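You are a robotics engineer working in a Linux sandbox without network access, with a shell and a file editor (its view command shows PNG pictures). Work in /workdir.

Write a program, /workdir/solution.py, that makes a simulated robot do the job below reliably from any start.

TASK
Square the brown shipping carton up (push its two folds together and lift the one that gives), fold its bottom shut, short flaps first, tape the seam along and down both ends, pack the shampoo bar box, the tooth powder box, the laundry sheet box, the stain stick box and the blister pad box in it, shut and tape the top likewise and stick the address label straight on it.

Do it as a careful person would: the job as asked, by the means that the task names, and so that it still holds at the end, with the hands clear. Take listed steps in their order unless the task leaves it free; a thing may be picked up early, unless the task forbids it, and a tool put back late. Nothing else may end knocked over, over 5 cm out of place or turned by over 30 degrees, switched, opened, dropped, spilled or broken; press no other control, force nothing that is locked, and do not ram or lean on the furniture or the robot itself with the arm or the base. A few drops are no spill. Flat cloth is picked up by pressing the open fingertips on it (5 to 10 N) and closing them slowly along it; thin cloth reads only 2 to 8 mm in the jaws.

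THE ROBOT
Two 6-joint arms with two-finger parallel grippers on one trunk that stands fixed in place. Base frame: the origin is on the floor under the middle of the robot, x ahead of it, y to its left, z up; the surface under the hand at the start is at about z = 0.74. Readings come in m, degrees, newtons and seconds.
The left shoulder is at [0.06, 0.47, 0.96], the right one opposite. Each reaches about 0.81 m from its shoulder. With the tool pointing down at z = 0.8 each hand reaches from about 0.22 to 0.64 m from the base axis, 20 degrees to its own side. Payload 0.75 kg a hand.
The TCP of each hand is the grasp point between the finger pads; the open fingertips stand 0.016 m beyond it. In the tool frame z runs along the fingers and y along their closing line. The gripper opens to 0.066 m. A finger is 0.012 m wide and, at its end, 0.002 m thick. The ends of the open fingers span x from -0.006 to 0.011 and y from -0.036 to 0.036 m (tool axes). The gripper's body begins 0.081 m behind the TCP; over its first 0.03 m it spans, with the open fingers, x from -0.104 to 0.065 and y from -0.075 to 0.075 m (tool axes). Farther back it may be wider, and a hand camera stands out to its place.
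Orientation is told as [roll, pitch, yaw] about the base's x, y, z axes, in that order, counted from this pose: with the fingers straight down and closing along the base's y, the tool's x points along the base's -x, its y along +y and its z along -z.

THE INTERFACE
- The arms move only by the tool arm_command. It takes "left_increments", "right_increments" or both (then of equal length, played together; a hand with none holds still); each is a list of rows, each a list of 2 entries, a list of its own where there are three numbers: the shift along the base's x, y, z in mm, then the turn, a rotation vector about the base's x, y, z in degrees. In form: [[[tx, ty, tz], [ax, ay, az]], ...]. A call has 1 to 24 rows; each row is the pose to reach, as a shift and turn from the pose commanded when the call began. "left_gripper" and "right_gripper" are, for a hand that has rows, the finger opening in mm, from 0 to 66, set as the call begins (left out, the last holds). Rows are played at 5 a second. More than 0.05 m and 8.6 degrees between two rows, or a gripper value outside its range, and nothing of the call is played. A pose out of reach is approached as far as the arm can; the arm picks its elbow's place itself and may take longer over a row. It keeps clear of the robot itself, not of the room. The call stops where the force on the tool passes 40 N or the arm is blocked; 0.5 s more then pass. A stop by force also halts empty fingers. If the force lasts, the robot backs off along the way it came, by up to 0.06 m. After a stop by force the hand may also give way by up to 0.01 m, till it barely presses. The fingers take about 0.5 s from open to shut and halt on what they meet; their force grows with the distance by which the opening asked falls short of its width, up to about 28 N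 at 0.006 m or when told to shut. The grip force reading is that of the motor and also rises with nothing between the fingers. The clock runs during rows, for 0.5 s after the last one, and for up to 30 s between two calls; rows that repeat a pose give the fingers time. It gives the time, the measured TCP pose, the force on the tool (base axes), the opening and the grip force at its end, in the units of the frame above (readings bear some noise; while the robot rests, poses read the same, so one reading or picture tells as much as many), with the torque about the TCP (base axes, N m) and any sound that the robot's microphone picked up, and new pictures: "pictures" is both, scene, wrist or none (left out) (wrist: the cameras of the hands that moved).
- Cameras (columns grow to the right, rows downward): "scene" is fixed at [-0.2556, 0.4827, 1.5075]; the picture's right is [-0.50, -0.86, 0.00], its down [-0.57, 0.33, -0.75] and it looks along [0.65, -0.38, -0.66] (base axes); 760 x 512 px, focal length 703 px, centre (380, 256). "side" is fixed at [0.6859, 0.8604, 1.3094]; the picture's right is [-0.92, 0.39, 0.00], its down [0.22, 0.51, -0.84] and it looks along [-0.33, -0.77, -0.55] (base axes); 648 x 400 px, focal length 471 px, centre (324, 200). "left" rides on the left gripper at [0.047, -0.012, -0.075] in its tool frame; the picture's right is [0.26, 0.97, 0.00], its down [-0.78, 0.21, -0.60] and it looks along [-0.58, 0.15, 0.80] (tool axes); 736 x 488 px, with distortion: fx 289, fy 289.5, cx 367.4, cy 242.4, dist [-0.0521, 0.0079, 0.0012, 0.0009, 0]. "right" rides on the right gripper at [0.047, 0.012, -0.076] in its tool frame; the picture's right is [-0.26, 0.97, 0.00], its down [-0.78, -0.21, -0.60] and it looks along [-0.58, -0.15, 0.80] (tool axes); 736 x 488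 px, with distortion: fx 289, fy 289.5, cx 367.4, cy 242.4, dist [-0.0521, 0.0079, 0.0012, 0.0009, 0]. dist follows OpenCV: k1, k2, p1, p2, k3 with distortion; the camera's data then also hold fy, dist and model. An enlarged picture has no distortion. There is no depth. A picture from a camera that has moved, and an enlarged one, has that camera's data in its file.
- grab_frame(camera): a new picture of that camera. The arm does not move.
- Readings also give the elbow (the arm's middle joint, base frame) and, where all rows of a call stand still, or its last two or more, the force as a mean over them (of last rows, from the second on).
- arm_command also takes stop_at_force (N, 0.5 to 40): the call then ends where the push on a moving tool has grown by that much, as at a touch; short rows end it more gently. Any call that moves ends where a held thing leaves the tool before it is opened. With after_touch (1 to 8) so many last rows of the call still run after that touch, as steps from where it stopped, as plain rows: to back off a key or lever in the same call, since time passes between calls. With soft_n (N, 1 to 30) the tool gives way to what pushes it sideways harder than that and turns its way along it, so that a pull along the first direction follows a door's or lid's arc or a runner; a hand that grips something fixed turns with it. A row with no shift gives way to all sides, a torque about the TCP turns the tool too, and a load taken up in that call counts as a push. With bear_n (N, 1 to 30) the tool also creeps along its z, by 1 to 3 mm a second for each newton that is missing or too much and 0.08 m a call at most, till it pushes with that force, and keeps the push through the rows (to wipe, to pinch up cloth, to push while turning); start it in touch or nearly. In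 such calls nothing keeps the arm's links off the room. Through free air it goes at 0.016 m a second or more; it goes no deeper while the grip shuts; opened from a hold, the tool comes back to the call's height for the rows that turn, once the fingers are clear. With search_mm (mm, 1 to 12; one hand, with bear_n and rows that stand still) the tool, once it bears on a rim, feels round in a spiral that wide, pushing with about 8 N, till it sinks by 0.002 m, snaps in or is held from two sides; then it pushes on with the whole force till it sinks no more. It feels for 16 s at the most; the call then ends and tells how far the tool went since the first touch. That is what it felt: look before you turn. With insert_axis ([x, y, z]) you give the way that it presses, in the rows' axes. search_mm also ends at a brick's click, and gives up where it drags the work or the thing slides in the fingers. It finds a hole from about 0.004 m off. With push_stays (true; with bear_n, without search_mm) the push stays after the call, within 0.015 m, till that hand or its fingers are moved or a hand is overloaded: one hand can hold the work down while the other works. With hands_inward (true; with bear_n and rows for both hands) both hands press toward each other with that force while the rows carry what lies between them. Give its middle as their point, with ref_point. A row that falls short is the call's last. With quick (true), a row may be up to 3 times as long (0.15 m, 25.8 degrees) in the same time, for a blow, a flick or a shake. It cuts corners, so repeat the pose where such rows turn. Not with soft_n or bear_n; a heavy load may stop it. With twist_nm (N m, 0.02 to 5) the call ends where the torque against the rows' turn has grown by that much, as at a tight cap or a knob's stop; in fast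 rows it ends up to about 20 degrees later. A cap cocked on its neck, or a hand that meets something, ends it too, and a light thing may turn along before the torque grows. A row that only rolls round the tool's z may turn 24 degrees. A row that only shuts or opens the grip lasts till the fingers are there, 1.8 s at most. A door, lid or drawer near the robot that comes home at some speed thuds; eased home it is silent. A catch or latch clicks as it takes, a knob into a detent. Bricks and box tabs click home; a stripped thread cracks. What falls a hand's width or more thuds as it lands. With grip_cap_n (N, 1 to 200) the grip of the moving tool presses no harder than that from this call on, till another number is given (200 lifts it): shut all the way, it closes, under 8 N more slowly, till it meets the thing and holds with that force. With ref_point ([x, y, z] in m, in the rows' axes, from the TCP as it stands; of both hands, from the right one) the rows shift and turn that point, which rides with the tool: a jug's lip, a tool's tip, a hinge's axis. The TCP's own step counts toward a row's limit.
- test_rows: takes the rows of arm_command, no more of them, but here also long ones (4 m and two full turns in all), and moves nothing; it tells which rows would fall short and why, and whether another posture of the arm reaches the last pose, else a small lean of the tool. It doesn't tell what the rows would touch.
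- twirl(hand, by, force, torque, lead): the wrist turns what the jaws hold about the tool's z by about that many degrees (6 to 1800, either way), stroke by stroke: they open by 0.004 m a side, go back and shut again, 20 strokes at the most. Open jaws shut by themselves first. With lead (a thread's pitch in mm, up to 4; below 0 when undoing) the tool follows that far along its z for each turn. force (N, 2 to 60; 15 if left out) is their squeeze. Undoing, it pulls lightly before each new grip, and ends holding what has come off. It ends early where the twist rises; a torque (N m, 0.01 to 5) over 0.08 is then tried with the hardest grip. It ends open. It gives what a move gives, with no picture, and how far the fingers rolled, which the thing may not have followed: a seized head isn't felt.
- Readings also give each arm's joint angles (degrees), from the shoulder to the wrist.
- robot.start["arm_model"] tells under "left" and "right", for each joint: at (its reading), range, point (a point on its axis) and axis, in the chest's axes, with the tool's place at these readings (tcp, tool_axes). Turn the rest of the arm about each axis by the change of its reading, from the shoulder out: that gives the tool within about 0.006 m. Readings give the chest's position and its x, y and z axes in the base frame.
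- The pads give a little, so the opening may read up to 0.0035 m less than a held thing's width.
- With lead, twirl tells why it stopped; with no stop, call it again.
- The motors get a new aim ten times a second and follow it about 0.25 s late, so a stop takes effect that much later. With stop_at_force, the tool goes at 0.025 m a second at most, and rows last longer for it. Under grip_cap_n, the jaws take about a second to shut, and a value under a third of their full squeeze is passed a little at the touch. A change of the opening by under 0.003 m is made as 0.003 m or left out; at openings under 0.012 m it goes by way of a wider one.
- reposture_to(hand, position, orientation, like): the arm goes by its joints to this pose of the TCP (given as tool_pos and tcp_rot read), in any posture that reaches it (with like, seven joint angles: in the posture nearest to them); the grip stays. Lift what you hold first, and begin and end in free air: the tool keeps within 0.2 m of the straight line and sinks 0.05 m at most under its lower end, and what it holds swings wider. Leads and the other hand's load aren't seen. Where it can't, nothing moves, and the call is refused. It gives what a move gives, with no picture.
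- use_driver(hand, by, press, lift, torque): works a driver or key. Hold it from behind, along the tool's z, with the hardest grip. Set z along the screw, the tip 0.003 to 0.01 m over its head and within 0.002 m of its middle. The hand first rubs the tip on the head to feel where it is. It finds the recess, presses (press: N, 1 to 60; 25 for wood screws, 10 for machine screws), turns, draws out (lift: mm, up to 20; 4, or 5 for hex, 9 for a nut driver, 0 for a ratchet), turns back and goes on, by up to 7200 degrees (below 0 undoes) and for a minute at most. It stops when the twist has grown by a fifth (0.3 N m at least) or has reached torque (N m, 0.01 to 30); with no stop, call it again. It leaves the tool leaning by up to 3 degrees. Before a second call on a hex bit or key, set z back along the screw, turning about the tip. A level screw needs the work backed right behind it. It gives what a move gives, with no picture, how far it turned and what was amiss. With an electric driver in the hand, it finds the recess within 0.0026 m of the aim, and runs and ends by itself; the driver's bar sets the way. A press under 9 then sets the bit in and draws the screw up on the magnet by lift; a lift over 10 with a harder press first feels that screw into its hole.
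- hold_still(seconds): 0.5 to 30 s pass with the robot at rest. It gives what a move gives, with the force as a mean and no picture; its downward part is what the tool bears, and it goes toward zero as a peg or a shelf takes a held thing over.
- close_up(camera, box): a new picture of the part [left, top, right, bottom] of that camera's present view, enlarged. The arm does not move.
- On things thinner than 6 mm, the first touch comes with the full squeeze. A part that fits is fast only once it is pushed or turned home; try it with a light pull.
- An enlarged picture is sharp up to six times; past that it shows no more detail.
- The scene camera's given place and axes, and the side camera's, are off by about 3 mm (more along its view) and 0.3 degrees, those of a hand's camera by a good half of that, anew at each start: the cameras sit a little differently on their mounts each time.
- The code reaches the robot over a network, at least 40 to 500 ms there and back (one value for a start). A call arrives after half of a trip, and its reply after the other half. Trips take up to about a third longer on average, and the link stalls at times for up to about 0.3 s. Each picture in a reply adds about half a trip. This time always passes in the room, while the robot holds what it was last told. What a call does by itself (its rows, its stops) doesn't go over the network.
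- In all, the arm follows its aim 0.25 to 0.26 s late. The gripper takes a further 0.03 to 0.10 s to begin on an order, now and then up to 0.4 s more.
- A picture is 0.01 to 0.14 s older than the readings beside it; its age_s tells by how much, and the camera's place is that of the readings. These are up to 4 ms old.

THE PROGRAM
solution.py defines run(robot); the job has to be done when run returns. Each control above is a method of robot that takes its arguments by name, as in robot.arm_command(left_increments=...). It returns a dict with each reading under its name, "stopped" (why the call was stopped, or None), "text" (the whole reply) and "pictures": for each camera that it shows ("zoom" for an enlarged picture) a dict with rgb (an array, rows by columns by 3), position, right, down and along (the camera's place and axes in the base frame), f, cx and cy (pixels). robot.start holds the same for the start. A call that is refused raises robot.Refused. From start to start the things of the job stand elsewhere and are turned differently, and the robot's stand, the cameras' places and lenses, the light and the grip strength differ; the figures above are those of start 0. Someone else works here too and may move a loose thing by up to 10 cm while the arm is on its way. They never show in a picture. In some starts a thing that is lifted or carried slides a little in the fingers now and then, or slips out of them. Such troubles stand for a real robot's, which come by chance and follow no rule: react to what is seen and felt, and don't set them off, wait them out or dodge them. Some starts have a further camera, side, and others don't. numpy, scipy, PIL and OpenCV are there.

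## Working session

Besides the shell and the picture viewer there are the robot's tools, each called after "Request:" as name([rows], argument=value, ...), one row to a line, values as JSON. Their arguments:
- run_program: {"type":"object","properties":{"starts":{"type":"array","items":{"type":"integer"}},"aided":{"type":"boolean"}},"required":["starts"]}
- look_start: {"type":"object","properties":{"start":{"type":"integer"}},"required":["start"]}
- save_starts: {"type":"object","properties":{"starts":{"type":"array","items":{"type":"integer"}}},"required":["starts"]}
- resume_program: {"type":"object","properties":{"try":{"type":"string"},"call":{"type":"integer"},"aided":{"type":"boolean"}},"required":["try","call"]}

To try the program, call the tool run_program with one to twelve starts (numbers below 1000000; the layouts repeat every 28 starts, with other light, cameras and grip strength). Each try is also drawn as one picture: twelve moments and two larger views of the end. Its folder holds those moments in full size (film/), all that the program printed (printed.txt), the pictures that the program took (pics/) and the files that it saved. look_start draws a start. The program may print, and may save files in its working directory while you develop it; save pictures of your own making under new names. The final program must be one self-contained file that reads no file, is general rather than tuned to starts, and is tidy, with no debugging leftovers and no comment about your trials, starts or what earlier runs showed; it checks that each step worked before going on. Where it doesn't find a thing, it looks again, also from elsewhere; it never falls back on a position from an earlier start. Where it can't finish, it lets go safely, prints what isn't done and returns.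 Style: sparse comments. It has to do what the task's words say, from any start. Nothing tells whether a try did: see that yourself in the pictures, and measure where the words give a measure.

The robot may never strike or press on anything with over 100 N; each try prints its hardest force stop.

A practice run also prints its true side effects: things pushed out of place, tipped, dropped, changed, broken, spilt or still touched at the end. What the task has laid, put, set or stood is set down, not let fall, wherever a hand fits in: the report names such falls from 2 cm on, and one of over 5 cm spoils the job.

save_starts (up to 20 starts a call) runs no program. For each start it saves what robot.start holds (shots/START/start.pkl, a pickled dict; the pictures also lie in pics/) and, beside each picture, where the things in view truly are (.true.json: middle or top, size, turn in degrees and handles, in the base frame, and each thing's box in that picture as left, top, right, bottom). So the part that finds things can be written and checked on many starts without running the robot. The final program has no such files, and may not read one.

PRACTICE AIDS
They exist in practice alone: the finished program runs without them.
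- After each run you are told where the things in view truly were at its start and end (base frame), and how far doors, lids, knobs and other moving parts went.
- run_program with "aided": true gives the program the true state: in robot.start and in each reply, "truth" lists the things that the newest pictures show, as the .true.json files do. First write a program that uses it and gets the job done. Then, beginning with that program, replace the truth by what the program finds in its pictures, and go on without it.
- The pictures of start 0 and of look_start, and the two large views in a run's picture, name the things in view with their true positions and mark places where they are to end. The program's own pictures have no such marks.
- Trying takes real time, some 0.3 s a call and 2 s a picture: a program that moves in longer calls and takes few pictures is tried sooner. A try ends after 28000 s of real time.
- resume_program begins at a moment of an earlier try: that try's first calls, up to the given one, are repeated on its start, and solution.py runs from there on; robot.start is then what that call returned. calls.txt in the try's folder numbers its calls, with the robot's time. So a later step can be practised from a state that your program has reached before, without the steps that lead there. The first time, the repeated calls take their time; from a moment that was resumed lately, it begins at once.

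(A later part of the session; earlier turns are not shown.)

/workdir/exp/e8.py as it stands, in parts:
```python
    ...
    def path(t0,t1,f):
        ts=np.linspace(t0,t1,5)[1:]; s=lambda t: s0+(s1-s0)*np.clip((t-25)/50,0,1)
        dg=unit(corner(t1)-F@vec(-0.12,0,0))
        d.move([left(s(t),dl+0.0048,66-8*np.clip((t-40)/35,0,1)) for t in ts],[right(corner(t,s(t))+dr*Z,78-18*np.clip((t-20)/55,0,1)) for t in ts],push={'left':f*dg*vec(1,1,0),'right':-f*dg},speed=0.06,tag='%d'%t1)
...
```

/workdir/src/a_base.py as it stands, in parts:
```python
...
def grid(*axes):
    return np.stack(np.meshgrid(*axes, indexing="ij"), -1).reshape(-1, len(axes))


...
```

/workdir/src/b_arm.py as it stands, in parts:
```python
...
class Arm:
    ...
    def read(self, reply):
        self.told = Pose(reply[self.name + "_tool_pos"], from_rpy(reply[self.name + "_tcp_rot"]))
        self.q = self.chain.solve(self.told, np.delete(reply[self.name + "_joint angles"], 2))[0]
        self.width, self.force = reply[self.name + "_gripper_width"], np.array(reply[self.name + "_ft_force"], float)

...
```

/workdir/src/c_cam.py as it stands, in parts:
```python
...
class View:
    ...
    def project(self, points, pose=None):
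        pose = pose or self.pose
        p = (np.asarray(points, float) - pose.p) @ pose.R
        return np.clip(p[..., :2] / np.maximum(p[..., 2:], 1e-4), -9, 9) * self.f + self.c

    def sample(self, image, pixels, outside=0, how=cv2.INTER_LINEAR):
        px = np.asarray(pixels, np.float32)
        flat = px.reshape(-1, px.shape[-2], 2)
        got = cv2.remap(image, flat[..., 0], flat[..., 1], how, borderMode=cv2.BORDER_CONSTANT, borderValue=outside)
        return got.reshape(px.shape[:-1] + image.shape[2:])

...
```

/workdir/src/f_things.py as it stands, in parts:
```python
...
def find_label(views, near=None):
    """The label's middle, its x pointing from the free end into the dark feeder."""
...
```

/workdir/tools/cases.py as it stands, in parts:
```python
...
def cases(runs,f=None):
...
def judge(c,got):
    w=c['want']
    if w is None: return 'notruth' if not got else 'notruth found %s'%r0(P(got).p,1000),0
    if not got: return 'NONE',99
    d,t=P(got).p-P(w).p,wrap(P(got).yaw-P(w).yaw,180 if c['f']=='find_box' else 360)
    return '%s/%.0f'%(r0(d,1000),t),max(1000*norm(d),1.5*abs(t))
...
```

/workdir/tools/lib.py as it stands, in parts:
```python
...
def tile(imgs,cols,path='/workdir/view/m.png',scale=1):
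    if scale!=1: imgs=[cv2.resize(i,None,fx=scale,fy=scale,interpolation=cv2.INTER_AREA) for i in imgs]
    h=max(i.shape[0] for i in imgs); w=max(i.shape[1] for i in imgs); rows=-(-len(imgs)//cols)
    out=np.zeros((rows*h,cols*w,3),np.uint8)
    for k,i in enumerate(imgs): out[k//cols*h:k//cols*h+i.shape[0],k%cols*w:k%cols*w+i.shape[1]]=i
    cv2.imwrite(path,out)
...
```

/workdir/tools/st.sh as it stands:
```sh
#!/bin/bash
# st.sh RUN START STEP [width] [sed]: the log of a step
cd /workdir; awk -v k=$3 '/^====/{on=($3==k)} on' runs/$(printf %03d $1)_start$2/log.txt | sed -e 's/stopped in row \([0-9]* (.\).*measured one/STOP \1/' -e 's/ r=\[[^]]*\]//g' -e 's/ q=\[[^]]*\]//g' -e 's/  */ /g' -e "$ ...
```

```bash
cd /workdir; tools/st.sh 65 45 3 210 | grep -v "^  see" | sed -n 1,40p; for s in 31 36 39 40 42 43 46 48 50 51; do echo; tools/st.sh 65 $s 3 170 's/C=.*//' | grep -E "square:(2[0-9]) " | cut -c1-190; done
```

```text
==== [59] 3 square the carton up t=88 rt=276
[60] see_flat:1 | l [235 197 1001] d=[-1.0 0.9 0.9] F=[6 -4 2] w=65.7 | r [236 -244 998] d=[-0.2 0.2 -2.0] F=[6 3 2] w=65.9 
 see find_flat [293, -17, 740]/-90 err [1.1, -4.0, 0.0]/0.8 0.4s
[65] drag:13 | l [329 117 842] d=[-0.3 -0.0 -2.8] F=[-5 5 1] w=0.0 | r [333 -122 842] d=[-0.3 0.1 -2.8] F=[-4 -6 2] w=0.0 
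[66] drag:14 | l [329 116 776] d=[0.1 -1.2 -1.4] F=[1 -2 3] w=0.0 | r [332 -121 776] d=[-0.5 1.1 -0.9] F=[1 2 4] w=0.0 
[67] drag:16 | l [329 117 769] d=[-0.6 0.1 3.3] F=[-3 6 17] w=0.0 | r [333 -121 772] d=[0.4 0.9 6.4] F=[-4 -6 23] w=0.0 
[68] drag:19 | l [329 116 770] d=[-0.4 -0.9 1.2] F=[3 -8 1] w=0.0 | r [333 -121 773] d=[0.5 1.4 0.9] F=[3 6 0] w=0.0 
[69] drag:20 | l [409 157 770] d=[0.8 -0.5 1.1] F=[-7 3 7] w=0.0 | r [407 -81 773] d=[-0.4 0.8 0.9] F=[-8 -8 8] w=0.0 
[70] drag:21 | l [408 157 769] d=[0.6 -0.2 0.5] F=[0 0 -3] w=0.0 | r [408 -83 773] d=[0.9 -1.0 1.0] F=[2 2 -3] w=0.0 
[71] drag:22 | l [407 158 827] d=[-0.4 0.7 -1.8] F=[0 0 -6] w=0.0 | r [408 -83 829] d=[0.8 -1.1 -2.2] F=[0 -1 -5] w=0.0 
[72] see_flat:1 | l [308 241 1002] d=[-1.6 0.8 1.9] F=[7 -4 1] w=65.9 | r [310 -202 1000] d=[-0.2 -1.9 -0.1] F=[6 4 0] w=65.9 
 see find_flat [367, 23, 740]/-91 err [-0.8, -3.3, 0.0]/-0.4 0.4s
[77] square:8 | l [371 250 846] d=[-1.0 -0.1 0.0] F=[0 0 3] w=60.1 | r [364 -186 849] d=[-0.1 -1.3 -1.0] F=[-5 -3 1] w=22.5 
[78] square:9 | l [376 250 768] d=[3.5 0.2 0.5] F=[1 0 4] w=60.1 | r [363 -185 777] d=[-1.0 -1.1 -1.0] F=[1 0 3] w=22.5 
[79] square:10 | l [370 250 767] d=[-2.4 0.0 -1.1] F=[6 -2 -7] w=60.1 
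 see find_flat [367, 23, 740]/-91 err [2.7, -2.8, 0.0]/0.8 0.4s
[84] square:14 | l [370 250 758] d=[-2.9 0.1 2.2] F=[-6 6 12] w=58.8 | r [362 -186 763] d=[-2.4 -1.9 -2.8] F=[-2 -2 3] w=22.5 
[85] square:14 | r [362 -186 762] d=[-1.9 -1.5 -1.1] F=[-1 -2 5] w=22.5 
[86] square:14 | r [363 -185 762] d=[-1.1 -0.9 1.6] F=[-4 -4 12] w=22.1 
[87] square:19 | l [369 248 758] d=[-3.8 -0.6 -1.3] F=[0 0 -4] w=60.1 | r [361 -187 764] d=[-3.5 -2.9 -4.0] F=[1 0 -6] w=22.5 
[88] square:20 | r [365 -183 771] d=[1.2 1.6 2.3] F=[0 1 -4] w=22.5 
[89] square:21 | l [373 243 758] d=[1.1 6.4 0.2] F=[-12 9 12] w=58.8 | r [367 -178 771] d=[2.7 0.1 2.3] F=[-6 -4 3] w=22.5 
[90] square:22 | l [373 241 757] d=[0.5 4.3 -0.5] F=[-7 14 9] w=60.1 | r [366 -175 771] d=[1.7 3.5 3.0] F=[-3 -8 2] w=24.1 
[91] square:24 | l [356 214 759] d=[-16.5 -22.9 0.9] F=[-3 2 1] w=60.1 | r [352 -151 799] d=[-11.9 25.2 7.5] F=[-1 -1 -6] w=22.5 
[92] square:25 | l [362 225 757] d=[-10.1 -13.2 -0.8] F=[2 -2 4] w=60.1 | r [359 -142 855] d=[-5.9 12.4 4.7] F=[-1 -1 -6] w=22.5 
[93] square:28 | l [362 226 758] d=[-9.9 -11.9 -0.6] F=[5 -7 2] w=59.8 | r [365 -174 772] d=[0.7 4.2 1.5] F=[2 0 4] w=22.5 
[94] square:29 | l [363 226 758] d=[-9.4 -12.0 -0.3] F=[0 -8 6] w=59.8 | r [366 -176 771] d=[1.9 2.0 0.8] F=[0 0 2] w=22.3 
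[95] square:19 | l [370 248 759] d=[-2.4 -1.9 -0.3] F=[5 -2 -6] w=60.1 | r [367 -182 769] d=[2.5 2.2 1.2] F=[2 3 1] w=22.3 
[96] square:20 | r [365 -183 769] d=[1.3 0.9 1.2] F=[6 6 -6] w=22.3 
[97] square:21 | l [373 244 758] d=[0.5 5.9 0.3] F=[-8 8 9] w=59.2 | r [365 -181 768] d=[0.5 -2.5 0.9] F=[-5 -6 4] w=22.5 
[98] square:22 | l [372 238 758] d=[-0.5 0.3 -0.1] F=[-4 11 11] w=59.8 | r [359 -168 770] d=[-5.6 10.3 2.7] F=[-3 -4 0] w=22.5 
[99] square:24 | l [353 212 759] d=[-19.2 -26.4 1.3] F=[-4 3 2] w=60.1 | r [346 -149 798] d=[-18.1 27.1 5.7] F=[0 0 -6] w=22.5 
[100] square:25 | l [363 224 759] d=[-9.2 -14.2 1.2] F=[4 -3 -5] w=60.1 | r [356 -145 853] d=[-9.2 9.6 3.2] F=[0 -1 -6] w=22.5 
[101] square:28 | l [366 232 758] d=[-5.9 -5.7 -0.5] F=[6 -3 -7] w=60.1 | r [363 -175 769] d=[-1.5 3.0 -0.9] F=[1 0 3] w=22.3 
[102] square:29 | l [369 236 758] d=[-3.3 -2.0 -0.4] F=[3 -2 -4] w=60.1 | r [364 -178 768] d=[-0.1 0.5 -2.0] F=[3 2 3] w=22.1 
[103] square:19 | l [370 247 759] d=[-2.0 -0.9 -1.1] F=[-1 1 -6] w=60.1 | r [364 -185 769] d=[0.3 -0.3 -0.7] F=[7 5 -4] w=22.3 
[104] square:20 | r [365 -184 770] d=[0.7 -0.1 0.6] F=[3 2 -5] w=22.5 
[105] square:21 | l [372 244 758] d=[0.1 7.6 -0.0] F=[-10 11 13] w=58.8 | r [364 -180 769] d=[0.1 -1.4 -0.6] F=[-6 -5 2] w=22.5 
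[106] square:22 | l [362 223 758] d=[-10.3 -13.6 -0.1] F=[-5 3 2] w=60.1 | r [359 -167 771] d=[-5.5 11.4 1.6] F=[-4 -4 0] w=22.5 
[107] square:24 | l [352 210 758] d=[-20.1 -25.9 -0.1] F=[-2 2 -1] w=60.1 | r [347 -149 799] d=[-16.8 27.2 7.3] F=[0 1 -4] w=22.5 

[121] square:20 | r [377 -201 768] d=[-0.8 0.6 0.4] F=[6 4 -5] w=22.1 # f=0/0/0/0 c=2 
[122] square:21 | l [368 221 757] d=[-0.3 2.0 0.2] F=[-5 3 3] w=59.7 | r [378 -197 768] d=[-0.1 -0.7 0.4] F=[-6 -4 2] w=22.1 # f=0/0/0/0 c=2 
[123] square:22 | l [368 221 756] d=[-0.9 1.3 -0.8] F=[-9 14 9] w=59.7 | r [377 -196 768] d=[-0.8 0.0 -0.0] F=[-6 -11 1] w=23.4 # f=0/0/0/0 c=2 
[124] square:24 | l [368 221 755] d=[-1.0 1.7 -1.4] F=[-2 15 0] w=59.7 | r [378 -195 792] d=[0.4 -1.5 0.9] F=[2 -13 -5] w=24.1 # f=0/0/0/0 c=11 
[125] square:25 | l [368 220 756] d=[-0.6 0.1 -1.2] F=[1 5 4] w=59.7 | r [378 -173 852] d=[0.4 -0.7 2.0] F=[1 -7 -4] w=23.1 # f=0/0/0/0 c=32 

[88] square:20 | r [347 -135 769] d=[-0.5 0.4 0.7] F=[-5 -4 3] w=22.0 # f=0/0/0/0 c=2 
[89] square:21 | l [407 288 757] d=[3.8 5.7 0.1] F=[-8 7 10] w=59.2 | r [348 -129 769] d=[-0.1 -0.0 0.6] F=[-6 -6 2] w=22.0 # f=0/0/0/0 c=2 
[90] square:22 | l [406 286 756] d=[2.7 2.9 -0.3] F=[-4 13 7] w=60.2 | r [347 -127 770] d=[-1.3 1.8 0.9] F=[-6 -13 1] w=23.4 # f=0/0/0/0 c=2 
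[91] square:24 | l [406 285 756] d=[2.2 2.6 -0.6] F=[2 15 1] w=60.2 | r [347 -128 790] d=[-1.1 -1.6 -2.2] F=[-2 -15 -6] w=24.1 # f=0/0/0/0 c=10 
[92] square:25 | l [404 285 756] d=[0.4 1.2 -0.8] F=[-2 7 3] w=60.2 | r [351 -105 851] d=[-0.6 -0.2 0.5] F=[-2 -9 -3] w=23.1 # f=0/0/0/0 c=31 

[74] square:20 | r [416 -161 770] d=[1.1 0.5 -0.1] F=[-6 -5 3] w=22.2 # f=0/0/0/0 c=2 
[75] square:21 | l [407 266 758] d=[2.5 6.1 -0.2] F=[-7 8 9] w=60.5 | r [418 -155 771] d=[2.6 0.6 0.8] F=[-5 -5 1] w=22.2 # f=0/0/0/0 c=2 
[76] square:22 | l [406 267 757] d=[2.0 6.7 -0.7] F=[-7 15 11] w=60.5 | r [414 -152 770] d=[-0.8 3.5 0.0] F=[-2 -9 0] w=23.0 # f=0/0/0/0 c=2 
[77] square:24 | l [405 264 757] d=[0.5 4.1 -1.1] F=[-6 18 2] w=60.1 | r [415 -154 794] d=[0.2 -1.2 -0.3] F=[2 -14 -5] w=24.2 # f=0/0/0/0 c=10 
[78] square:25 | l [403 263 757] d=[-0.7 1.5 -1.3] F=[1 7 4] w=60.1 | r [417 -132 855] d=[2.7 -1.2 2.6] F=[0 -7 -3] w=23.0 # f=0/0/0/0 c=32 

[124] square:20 | r [412 -203 771] d=[-0.5 1.0 0.6] F=[-1 -1 1] w=22.1 # f=0/0/0/0 c=2 
[125] square:21 | l [407 220 757] d=[2.6 2.4 0.1] F=[-5 4 3] w=60.0 | r [413 -198 770] d=[0.5 -0.4 -0.1] F=[-6 -4 3] w=22.1 # f=0/0/0/0 c=2 
[126] square:22 | l [406 218 756] d=[1.6 0.5 -0.7] F=[-3 10 4] w=59.8 | r [414 -197 771] d=[0.7 0.9 0.9] F=[-7 -13 1] w=23.6 # f=0/0/0/0 c=2 
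[127] square:24 | l [405 218 756] d=[0.9 0.6 -1.4] F=[-4 16 2] w=59.8 | r [413 -197 793] d=[0.7 -1.3 -1.1] F=[1 -14 -4] w=24.4 # f=0/0/0/0 c=10 
[128] square:25 | l [404 217 756] d=[-0.2 -1.1 -1.3] F=[-1 5 4] w=60.1 | r [414 -175 853] d=[1.3 -1.2 1.6] F=[0 -7 -4] w=22.9 # f=0/0/0/0 c=32 

[104] square:20 | r [370 -188 770] d=[0.2 1.1 1.1] F=[5 4 -5] w=21.8 # f=0/0/0/0 c=2 
[105] square:21 | l [377 232 758] d=[0.8 -0.2 0.5] F=[-5 6 4] w=59.9 | r [370 -183 770] d=[-0.2 -0.3 0.7] F=[-4 -5 2] w=22.1 # f=0/0/0/0 c=2 
[106] square:22 | l [377 233 757] d=[1.1 0.7 -0.4] F=[-4 13 7] w=59.9 | r [369 -184 769] d=[-0.9 -1.1 0.3] F=[-4 -12 0] w=23.8 # f=0/0/0/0 c=2 
[107] square:24 | l [376 234 757] d=[0.2 1.3 -1.1] F=[-4 17 2] w=59.9 | r [370 -184 792] d=[0.5 -3.2 -0.9] F=[-1 -15 -6] w=24.4 # f=0/0/0/0 c=10 
[108] square:25 | l [376 234 757] d=[0.0 0.7 -1.2] F=[1 5 2] w=59.9 | r [372 -160 853] d=[1.5 -1.2 2.7] F=[-1 -9 -2] w=23.0 # f=0/0/0/0 c=33 

[83] square:20 | r [374 -93 769] d=[0.7 -0.2 0.4] F=[5 5 -4] w=22.4 # f=0/0/0/0 c=2 
[84] square:21 | l [373 332 758] d=[2.6 2.7 0.4] F=[-5 4 3] w=60.2 | r [374 -86 769] d=[1.3 0.5 -0.0] F=[-5 -6 2] w=22.4 # f=0/0/0/0 c=2 
[85] square:22 | l [374 330 758] d=[3.6 1.4 0.3] F=[-2 11 5] w=59.8 | r [374 -88 768] d=[1.2 -1.4 -1.1] F=[-5 -14 0] w=23.7 # f=0/0/0/0 c=2 
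[86] square:24 | l [373 330 758] d=[2.4 1.4 -0.1] F=[-3 17 4] w=59.8 | r [375 -87 791] d=[2.2 -3.4 -1.8] F=[0 -15 -4] w=24.6 # f=0/0/0/0 c=10 
[87] square:25 | l [372 332 757] d=[1.1 1.7 -0.6] F=[4 5 3] w=59.8 | r [375 -62 854] d=[2.3 0.3 3.5] F=[1 -7 -3] w=23.0 # f=0/0/0/0 c=33 

[53] square:20 | r [379 -205 771] d=[1.9 0.7 1.3] F=[5 4 -5] w=22.1 # f=0/0/0/0 c=2 
[54] square:21 | l [371 216 757] d=[-1.3 0.7 0.2] F=[-4 4 3] w=59.6 | r [379 -200 771] d=[2.4 -0.0 1.0] F=[-6 -5 2] w=22.1 # f=0/0/0/0 c=2 
[55] square:22 | l [370 215 756] d=[-1.8 -0.3 -0.7] F=[-4 11 6] w=59.8 | r [377 -199 770] d=[0.5 0.7 0.3] F=[-4 -11 0] w=23.3 # f=0/0/0/0 c=2 
[56] square:24 | l [369 215 755] d=[-2.8 -0.3 -1.3] F=[-3 16 0] w=59.8 | r [379 -199 794] d=[1.7 -1.0 0.6] F=[1 -15 -5] w=24.4 # f=0/0/0/0 c=11 
[57] square:25 | l [370 216 756] d=[-2.3 -0.4 -1.1] F=[-3 6 6] w=59.8 | r [378 -175 852] d=[1.3 0.7 1.1] F=[-1 -8 -3] w=23.1 # f=0/0/0/0 c=32 

[83] square:20 | r [375 -153 770] d=[-0.3 -0.2 -0.0] F=[3 4 -6] w=21.8 # f=0/0/0/0 c=2 
[84] square:21 | l [371 272 757] d=[1.0 3.6 0.1] F=[-9 8 10] w=60.7 | r [376 -148 770] d=[0.4 -0.9 -0.0] F=[-6 -5 2] w=21.8 # f=0/0/0/0 c=2 
[85] square:22 | l [371 270 757] d=[0.6 1.8 -0.2] F=[-8 14 11] w=59.9 | r [374 -148 770] d=[-0.7 -0.5 0.0] F=[-5 -14 1] w=24.1 # f=0/0/0/0 c=2 
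[86] square:24 | l [370 270 756] d=[0.1 1.6 -0.8] F=[-4 18 4] w=59.9 | r [376 -147 793] d=[0.5 -2.6 -1.0] F=[1 -15 -6] w=25.2 # f=0/0/0/0 c=10 
[87] square:25 | l [371 270 756] d=[0.4 0.8 -1.0] F=[0 5 4] w=60.3 | r [376 -125 853] d=[1.3 -1.6 1.5] F=[0 -7 -3] w=23.3 # f=0/0/0/0 c=32 

[89] square:20 | r [381 -206 769] d=[1.7 -0.3 0.1] F=[6 4 -4] w=21.7 # f=0/0/0/0 c=2 
[90] square:21 | l [375 223 758] d=[3.5 7.2 0.0] F=[-11 11 13] w=58.9 | r [379 -200 768] d=[0.7 -0.7 -0.5] F=[-5 -2 3] w=21.7 # f=0/0/0/0 c=2 
[91] square:22 | l [375 222 757] d=[3.2 6.6 -0.3] F=[-7 15 9] w=59.7 | r [378 -194 769] d=[-1.2 5.7 0.5] F=[-1 -6 1] w=22.9 # f=0/0/0/0 c=2 
[92] square:24 | l [371 218 757] d=[-0.8 2.0 -1.2] F=[-4 19 4] w=60.0 | r [378 -196 792] d=[-0.7 1.0 0.1] F=[3 -13 -5] w=25.2 # f=0/0/0/0 c=10 
[93] square:25 | l [370 215 757] d=[-1.8 -1.6 -1.2] F=[0 5 6] w=60.3 | r [381 -176 852] d=[2.3 -0.8 1.4] F=[-1 -7 -3] w=23.2 # f=0/0/0/0 c=32 

[70] square:20 | r [385 -203 770] d=[1.5 0.4 1.0] F=[7 4 -4] w=22.0 # f=0/0/0/0 c=2 
[71] square:21 | l [376 220 757] d=[1.1 2.5 -0.1] F=[-5 5 4] w=60.0 | r [386 -197 769] d=[2.8 0.1 0.2] F=[-5 -3 2] w=22.0 # f=0/0/0/0 c=2 
[72] square:22 | l [376 221 756] d=[0.8 2.7 -0.8] F=[-6 14 9] w=60.2 | r [385 -198 769] d=[1.7 -0.0 0.2] F=[-5 -10 -1] w=23.9 # f=0/0/0/0 c=2 
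[73] square:24 | l [375 220 756] d=[0.1 2.3 -1.4] F=[-4 18 3] w=60.2 | r [385 -197 793] d=[1.6 -1.6 0.8] F=[0 -16 -4] w=25.8 # f=0/0/0/0 c=11 
[74] square:25 | l [375 219 756] d=[0.5 0.5 -1.3] F=[4 8 10] w=60.2 | r [387 -174 853] d=[3.8 -1.1 2.9] F=[1 -7 -4] w=23.6 # f=0/0/0/0 c=33 
```

```bash
cd /workdir; tools/st.sh 65 48 24 200 's/# f=.*//' | head -24; tools/st.sh 65 43 24 200 's/# f=.*//' | head -24; ls runs/065_start48/film; grep -n "label" runs/065_start48/calls.txt | head
```

```text
==== [673] 24 stick the label on t=986 rt=3947
[674] see_label:1 | r [310 -387 964] d=[0.9 0.9 -0.7] F=[6 1 1] w=65.9 
 see find_label [387, -387, 815]/-26 err [1.7, -0.1, 0.0]/0.4 0.1s
[679] take_label:14 | r [308 -349 921] d=[-0.6 -0.0 -1.8] F=[0 1 2] w=30.0 
[680] take_label:15 | r [308 -349 822] d=[-0.7 0.6 -0.9] F=[-2 -3 3] w=30.0 
[681] take_label:16 | r [310 -349 822] d=[0.8 0.6 -0.2] F=[-2 -2 3] w=30.0 
[682] take_label:16 | r [310 -348 823] d=[0.7 1.0 0.6] F=[2 4 -6] w=30.0 
[683] take_label:17 | r [341 -365 822] d=[0.3 -0.6 -0.2] F=[-3 -3 4] w=30.0 
[684] take_label:18 | r [341 -364 824] d=[0.9 -0.1 1.9] F=[-7 -2 10] w=5.2 
[685] take_label:20 | r [313 -352 872] d=[-0.2 -1.1 -0.4] F=[3 3 -6] w=0.4 
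[686] take_label:21 | r [312 -352 941] d=[-1.0 -1.1 -1.5] F=[0 -1 -6] w=0.4 
[688] stick_label:8 | l [334 131 930] d=[-0.0 0.4 -0.2] F=[-4 3 1] w=50.0 | r [340 -15 954] d=[-0.2 -0.5 1.3] F=[-5 -5 2] w=0.4 
[689] stick_label:9 | r [341 -14 954] d=[1.3 -0.2 1.0] F=[-4 -5 2] w=0.4 
[690] stick_label:10 | r [342 -30 865] d=[0.7 2.1 2.6] F=[0 0 3] w=0.4 
[691] stick_label:11 | l [336 75 861] d=[-0.4 -0.6 -0.0] F=[2 0 3] w=50.0 
[692] stick_label:12 | l [337 75 862] d=[0.5 -1.1 0.9] F=[3 0 8] w=50.0 
[693] stick_label:14 | r [342 -31 867] d=[0.8 0.4 -0.2] F=[3 4 -6] w=12.2 
[694] stick_label:15 | r [343 -54 868] d=[0.9 2.1 1.1] F=[5 5 -6] w=12.2 
[695] stick_label:16 | r [344 -128 977] d=[-1.6 1.6 -0.7] F=[-1 1 -5] w=12.2 
[696] stick_label:18 | l [337 76 875] d=[0.6 -0.4 -0.4] F=[1 0 -5] w=50.0 
[697] stick_label:19 | l [337 45 876] d=[-0.7 -0.7 -0.1] F=[-4 5 2] w=50.0 
[698] stick_label:20 | l [337 46 862] d=[-0.8 0.1 1.4] F=[-3 4 8] w=50.0 
[699] stick_label:18 | l [338 45 876] d=[0.0 -0.6 -0.1] F=[0 -1 -5] w=50.0 
[700] stick_label:19 | l [338 16 876] d=[-1.0 0.1 0.3] F=[-4 5 2] w=50.0 
==== [707] 24 stick the label on t=1099 rt=4232
[708] see_label:1 | r [594 -301 964] d=[-2.7 -1.0 -1.4] F=[-12 -2 -2] w=65.6 
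 see find_label [672, -302, 815]/9 err [4.8, 4.7, 0.0]/0.6 0.1s
[713] take_label:14 | r [591 -315 922] d=[1.7 -3.9 1.6] F=[7 3 -5] w=29.8 
[714] take_label:15 | r [592 -316 820] d=[2.6 -4.2 -0.5] F=[-5 -3 4] w=29.8 
[715] take_label:16 | r [590 -312 821] d=[0.8 -0.6 0.2] F=[6 3 -7] w=29.8 
[716] take_label:16 | r [589 -312 820] d=[0.1 -0.7 -0.1] F=[6 2 -7] w=29.8 
[717] take_label:17 | r [624 -307 822] d=[0.3 -1.5 1.0] F=[-6 -3 4] w=29.8 
[718] take_label:18 | r [627 -306 829] d=[3.4 -0.7 8.7] F=[-14 -4 11] w=0.0 
[719] take_label:20 | r [594 -312 871] d=[0.2 -1.4 0.9] F=[7 2 -6] w=0.0 
[720] take_label:21 | r [592 -311 941] d=[-1.8 -0.4 0.3] F=[-1 1 -6] w=0.0 
[722] stick_label:8 | l [324 147 926] d=[-3.2 -1.0 -4.5] F=[-4 5 0] w=49.9 | r [338 4 956] d=[-0.9 1.6 3.1] F=[1 0 3] w=0.0 
[723] stick_label:9 | r [340 2 952] d=[1.0 -0.4 -0.5] F=[1 1 2] w=0.0 
[724] stick_label:10 | r [343 -13 863] d=[2.3 2.1 0.5] F=[0 0 3] w=0.0 
[725] stick_label:11 | l [331 87 862] d=[-0.9 -5.4 1.1] F=[1 0 7] w=49.9 
[726] stick_label:12 | l [332 87 863] d=[-0.1 -6.0 2.5] F=[0 0 10] w=49.9 
[727] stick_label:14 | r [343 -14 866] d=[2.4 0.4 -1.0] F=[4 4 -6] w=12.2 
[728] stick_label:15 | r [346 -38 867] d=[2.9 1.5 -0.1] F=[4 5 -6] w=12.2 
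[729] stick_label:16 | r [348 -111 978] d=[-0.8 0.9 0.4] F=[0 1 -4] w=12.2 
[730] stick_label:18 | l [328 90 872] d=[-3.4 -2.8 -3.8] F=[1 -2 -5] w=49.9 
[731] stick_label:19 | l [331 60 873] d=[-3.7 -3.1 -3.1] F=[-4 6 2] w=49.9 
[732] stick_label:20 | l [332 56 864] d=[-2.7 -6.5 3.4] F=[0 5 13] w=49.9 
[733] stick_label:18 | l [330 60 872] d=[-4.3 -2.5 -3.4] F=[0 0 -4] w=49.9 
[734] stick_label:19 | l [334 30 873] d=[-3.0 -2.8 -2.9] F=[-6 6 2] w=49.9 
00_0s.png
01_41s.png
02_75s.png
03_126s.png
04_200s.png
05_317s.png
06_439s.png
07_542s.png
08_625s.png
09_742s.png
10_866s.png
11_1065s.png
```

```bash
cd /workdir; for s in 31 36 39 40 42 43 46 48 50 51; do echo $s; tools/st.sh 65 $s 24 200 's/# f=.*//' | grep -E "see find_label|take_label:(17|18|20)|share"; done; ls runs/065_start43/pics | tail -12
```

```text
31
 see find_label [560, -484, 815]/0 err [-1.5, 0.6, 0.0]/-0.2 0.3s
[695] take_label:17 | r [505 -489 821] d=[-0.4 -0.9 1.0] F=[-4 0 4] w=29.7 
[696] take_label:18 | r [507 -489 828] d=[2.0 -1.3 7.8] F=[-15 0 14] w=0.0 
[697] take_label:20 | r [475 -490 871] d=[-0.2 -1.5 0.6] F=[3 -1 -8] w=0.0 
 share stick_label 0.85
36
 see find_label [474, -409, 815]/-19 err [-0.6, 0.3, 0.0]/-0.2 0.4s
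[645] take_label:17 | r [420 -395 819] d=[-1.4 -1.4 -1.1] F=[-4 -2 1] w=29.7 
[646] take_label:18 | r [421 -395 825] d=[-0.1 -1.2 4.6] F=[-14 -2 14] w=1.8 
[647] take_label:20 | r [393 -385 869] d=[-0.2 -1.2 -1.6] F=[4 3 -7] w=0.0 
 share stick_label 0.81
39
 see find_label [612, -384, 815]/0 err [-2.2, -1.8, 0.0]/-0.4 0.4s
[645] take_label:17 | r [556 -384 826] d=[1.0 -1.0 5.6] F=[-5 -1 3] w=29.6 
[646] take_label:18 | r [559 -383 829] d=[3.2 -0.6 8.4] F=[-10 0 7] w=0.0 
[647] take_label:20 | r [526 -384 875] d=[0.8 -1.5 4.7] F=[5 1 -7] w=0.0 
 share stick_label 0.85
40
 see find_label [611, -433, 815]/0 err [-7.9, -4.5, 0.0]/-1.5 0.4s
[708] take_label:17 | r [549 -436 821] d=[0.4 0.5 0.2] F=[-5 0 3] w=29.7 
[709] take_label:18 | r [552 -436 829] d=[3.2 0.5 8.3] F=[-17 -1 14] w=0.8 
[710] take_label:20 | r [520 -435 871] d=[1.1 -0.0 0.8] F=[5 2 -8] w=0.1 
 share stick_label 0.76
42
 see find_label [500, -502, 815]/-22 err [-0.0, -0.2, 0.0]/0.3 0.1s
[719] take_label:17 | r [450 -484 820] d=[0.3 -0.0 -0.8] F=[-3 0 3] w=29.7 
[720] take_label:18 | r [450 -484 822] d=[1.0 -0.0 1.2] F=[-9 0 8] w=2.8 
[721] take_label:20 | r [420 -474 869] d=[-1.0 -0.7 -1.4] F=[3 1 -8] w=0.0 
 share stick_label 0.70
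43
 see find_label [672, -302, 815]/9 err [4.8, 4.7, 0.0]/0.6 0.1s
[717] take_label:17 | r [624 -307 822] d=[0.3 -1.5 1.0] F=[-6 -3 4] w=29.8 
[718] take_label:18 | r [627 -306 829] d=[3.4 -0.7 8.7] F=[-14 -4 11] w=0.0 
[719] take_label:20 | r [594 -312 871] d=[0.2 -1.4 0.9] F=[7 2 -6] w=0.0 
 share stick_label 0.57
46
 see find_label [551, -488, 815]/4 err [1.8, 2.5, 0.0]/0.3 0.1s
[639] take_label:17 | r [500 -496 821] d=[-0.5 -1.1 0.8] F=[-5 1 4] w=29.6 
[640] take_label:18 | r [502 -496 826] d=[1.9 -1.2 6.3] F=[-15 1 14] w=1.5 
[641] take_label:20 | r [472 -497 871] d=[1.3 -0.5 1.2] F=[4 0 -7] w=0.0 
 share stick_label 0.83
48
 see find_label [387, -387, 815]/-26 err [1.7, -0.1, 0.0]/0.4 0.1s
[683] take_label:17 | r [341 -365 822] d=[0.3 -0.6 -0.2] F=[-3 -3 4] w=30.0 
[684] take_label:18 | r [341 -364 824] d=[0.9 -0.1 1.9] F=[-7 -2 10] w=5.2 
[685] take_label:20 | r [313 -352 872] d=[-0.2 -1.1 -0.4] F=[3 3 -6] w=0.4 
 share stick_label 0.61
50
 see find_label [563, -478, 815]/0 err [0.4, 2.6, 0.0]/-0.2 0.1s
[715] take_label:17 | r [510 -469 822] d=[-0.5 0.5 1.7] F=[-5 0 4] w=29.9 
[716] take_label:18 | r [511 -470 824] d=[0.5 -0.6 3.4] F=[-11 0 9] w=2.6 
[717] take_label:20 | r [479 -470 871] d=[-0.9 -0.8 1.0] F=[5 0 -8] w=0.3 
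 share stick_label 0.80
51
 see find_label [429, -469, 815]/8 NONE 0.4s
[689] take_label:17 | r [379 -484 823] d=[1.8 -1.7 0.6] F=[-2 0 -6] w=29.8 
[690] take_label:18 | r [381 -484 828] d=[3.9 -1.9 6.3] F=[-10 0 10] w=0.9 
[691] take_label:20 | r [348 -487 872] d=[0.7 -1.4 -0.7] F=[2 -2 -6] w=0.2 
 share stick_label 0.89
809_left.json
809_left.png
810_right.json
810_right.png
811_zoom.json
811_zoom.png
812_zoom.json
812_zoom.png
813_left.json
813_left.png
814_right.json
814_right.png
```

```bash
cd /workdir; python - <<'EOF'
exec(open('/workdir/tools/lib.py').read())
import glob
ims=[]
for s,n in ((43,708),(48,674)):
    d='/workdir/runs/065_start%d'%s
    calls=[int(l.split()[0]) for l in open(d+'/calls.txt') if 'grab' in l or 'close' in l]
    pics=[p for p in sorted(glob.glob(d+'/pics/*.png'),key=lambda p:int(os.path.basename(p).split('_')[0])) if '/000_' not in p]
    sel=[p for c,p in zip(calls,pics) if n<c<=n+3]; print(sel)
    ims+=[cv2.resize(cv2.imread(p),(640,430)) for p in sel]
tile(ims,3)
EOF
```

```text
['/workdir/runs/065_start43/pics/761_zoom.png', '/workdir/runs/065_start43/pics/762_zoom.png', '/workdir/runs/065_start43/pics/763_right.png']
['/workdir/runs/065_start48/pics/726_zoom.png', '/workdir/runs/065_start48/pics/727_zoom.png', '/workdir/runs/065_start48/pics/728_right.png']
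```

View /workdir/view/m.png

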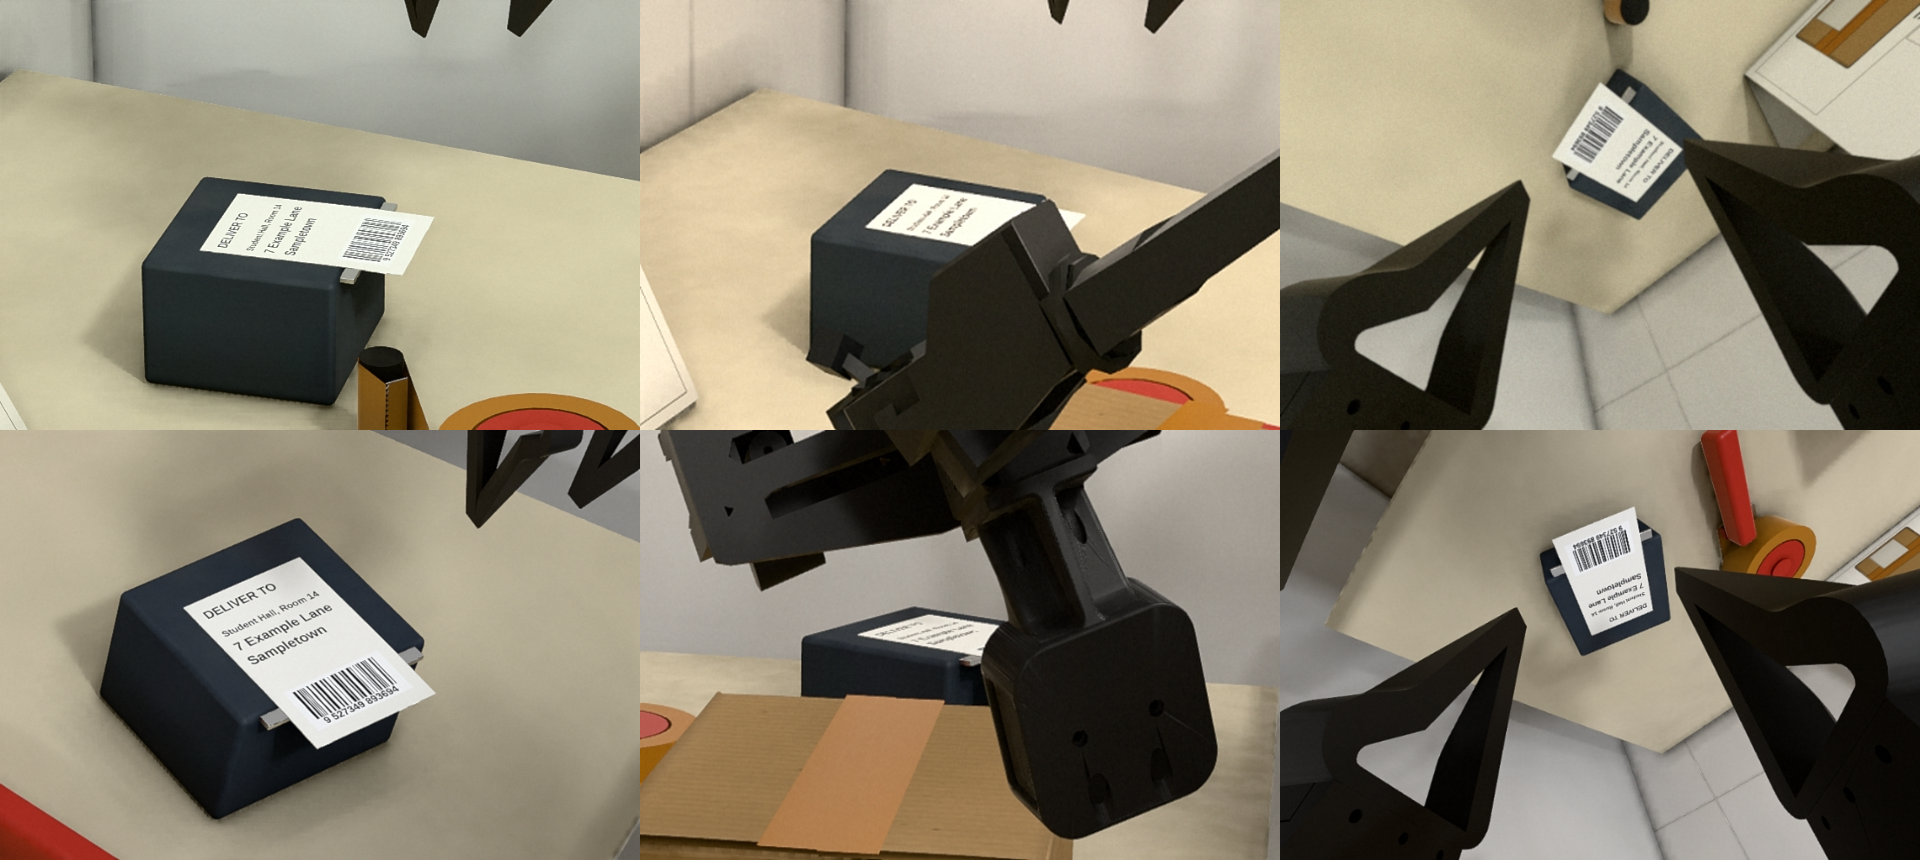

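```bash
cd /workdir; cat > tools/t_lab.py <<'EOF'
__name__='x'
exec(open('/workdir/tools/cases.py').read())
ims=[]
for c in cases([(65,'48'),(65,'43'),(65,'51')],'find_label'):
    if c['step']!=24: continue
    vs=c['views'](); got=find_label(vs,*c['a']); print(c['tag'],judge(c,got))
    L=got or c['want']
    for v in vs:
        if v.name=='side': continue
        xs,ys=np.arange(-0.08,0.1,0.0005),np.arange(-0.07,0.07,0.0005)
        P=L@grid(xs,ys,[-0.002]).reshape(len(xs),-1,3)
        im=v.sample(v.rgb,v.project(P))[...,::-1].copy()
        for x in np.arange(-0.06,-0.02,0.01): cv2.line(im,(0,int((x+0.08)/0.0005)),(50,int((x+0.08)/0.0005)),(0,0,255),1)
        ims.append(im)
tile(ims,6)
EOF
python tools/t_lab.py
```

```text
065/48#88 s24 ('[2, 0, 0]/0', 1.735238949031906)Traceback (most recent call last):
  File "/workdir/tools/t_lab.py", line 6, in <module>
    vs=c['views'](); got=find_label(vs,*c['a']); print(c['tag'],judge(c,got))
                                                                ~~~~~^^^^^^^
  File "<string>", line 37, in judge
TypeError: 'numpy.ndarray' object is not callable
```

View /workdir/view/m.png

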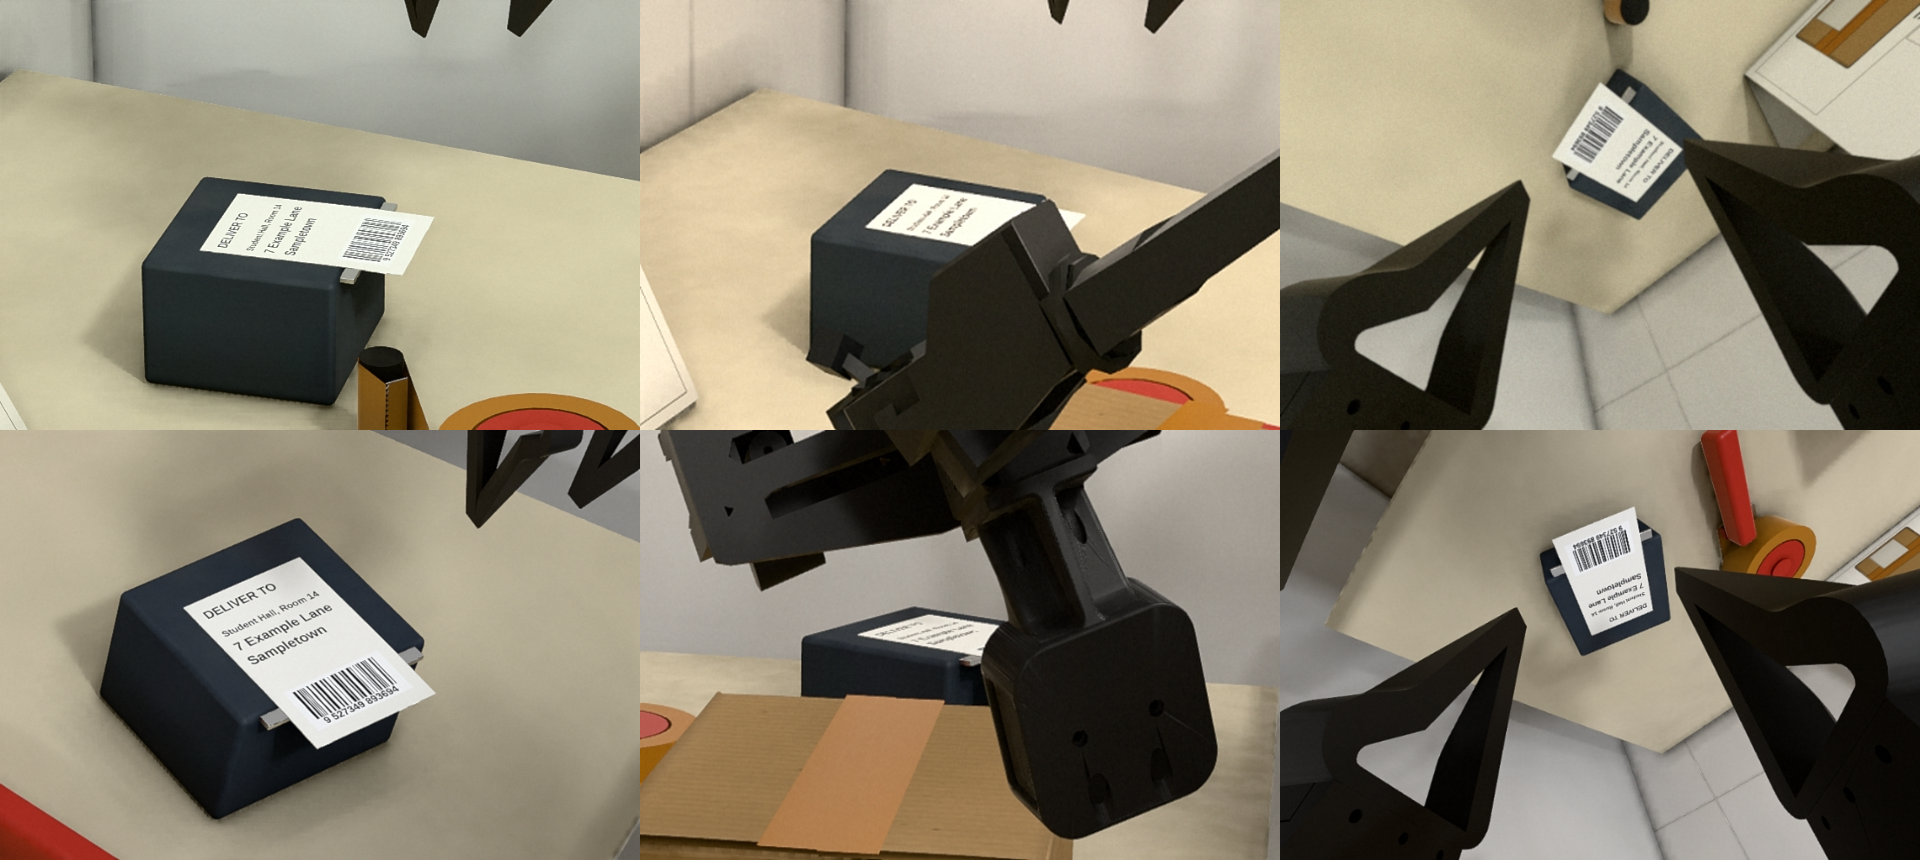

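```bash
cd /workdir; sed -i 's/        P=L@grid/        Q=L@grid/; s/v.project(P)/v.project(Q)/' tools/t_lab.py; python tools/t_lab.py
```

```text
065/48#88 s24 ('[2, 0, 0]/0', 1.735238949031906)
065/43#93 s24 ('[5, 5, 0]/1', 6.705963140677737)
065/51#79 s24 ('NONE', 99)
```

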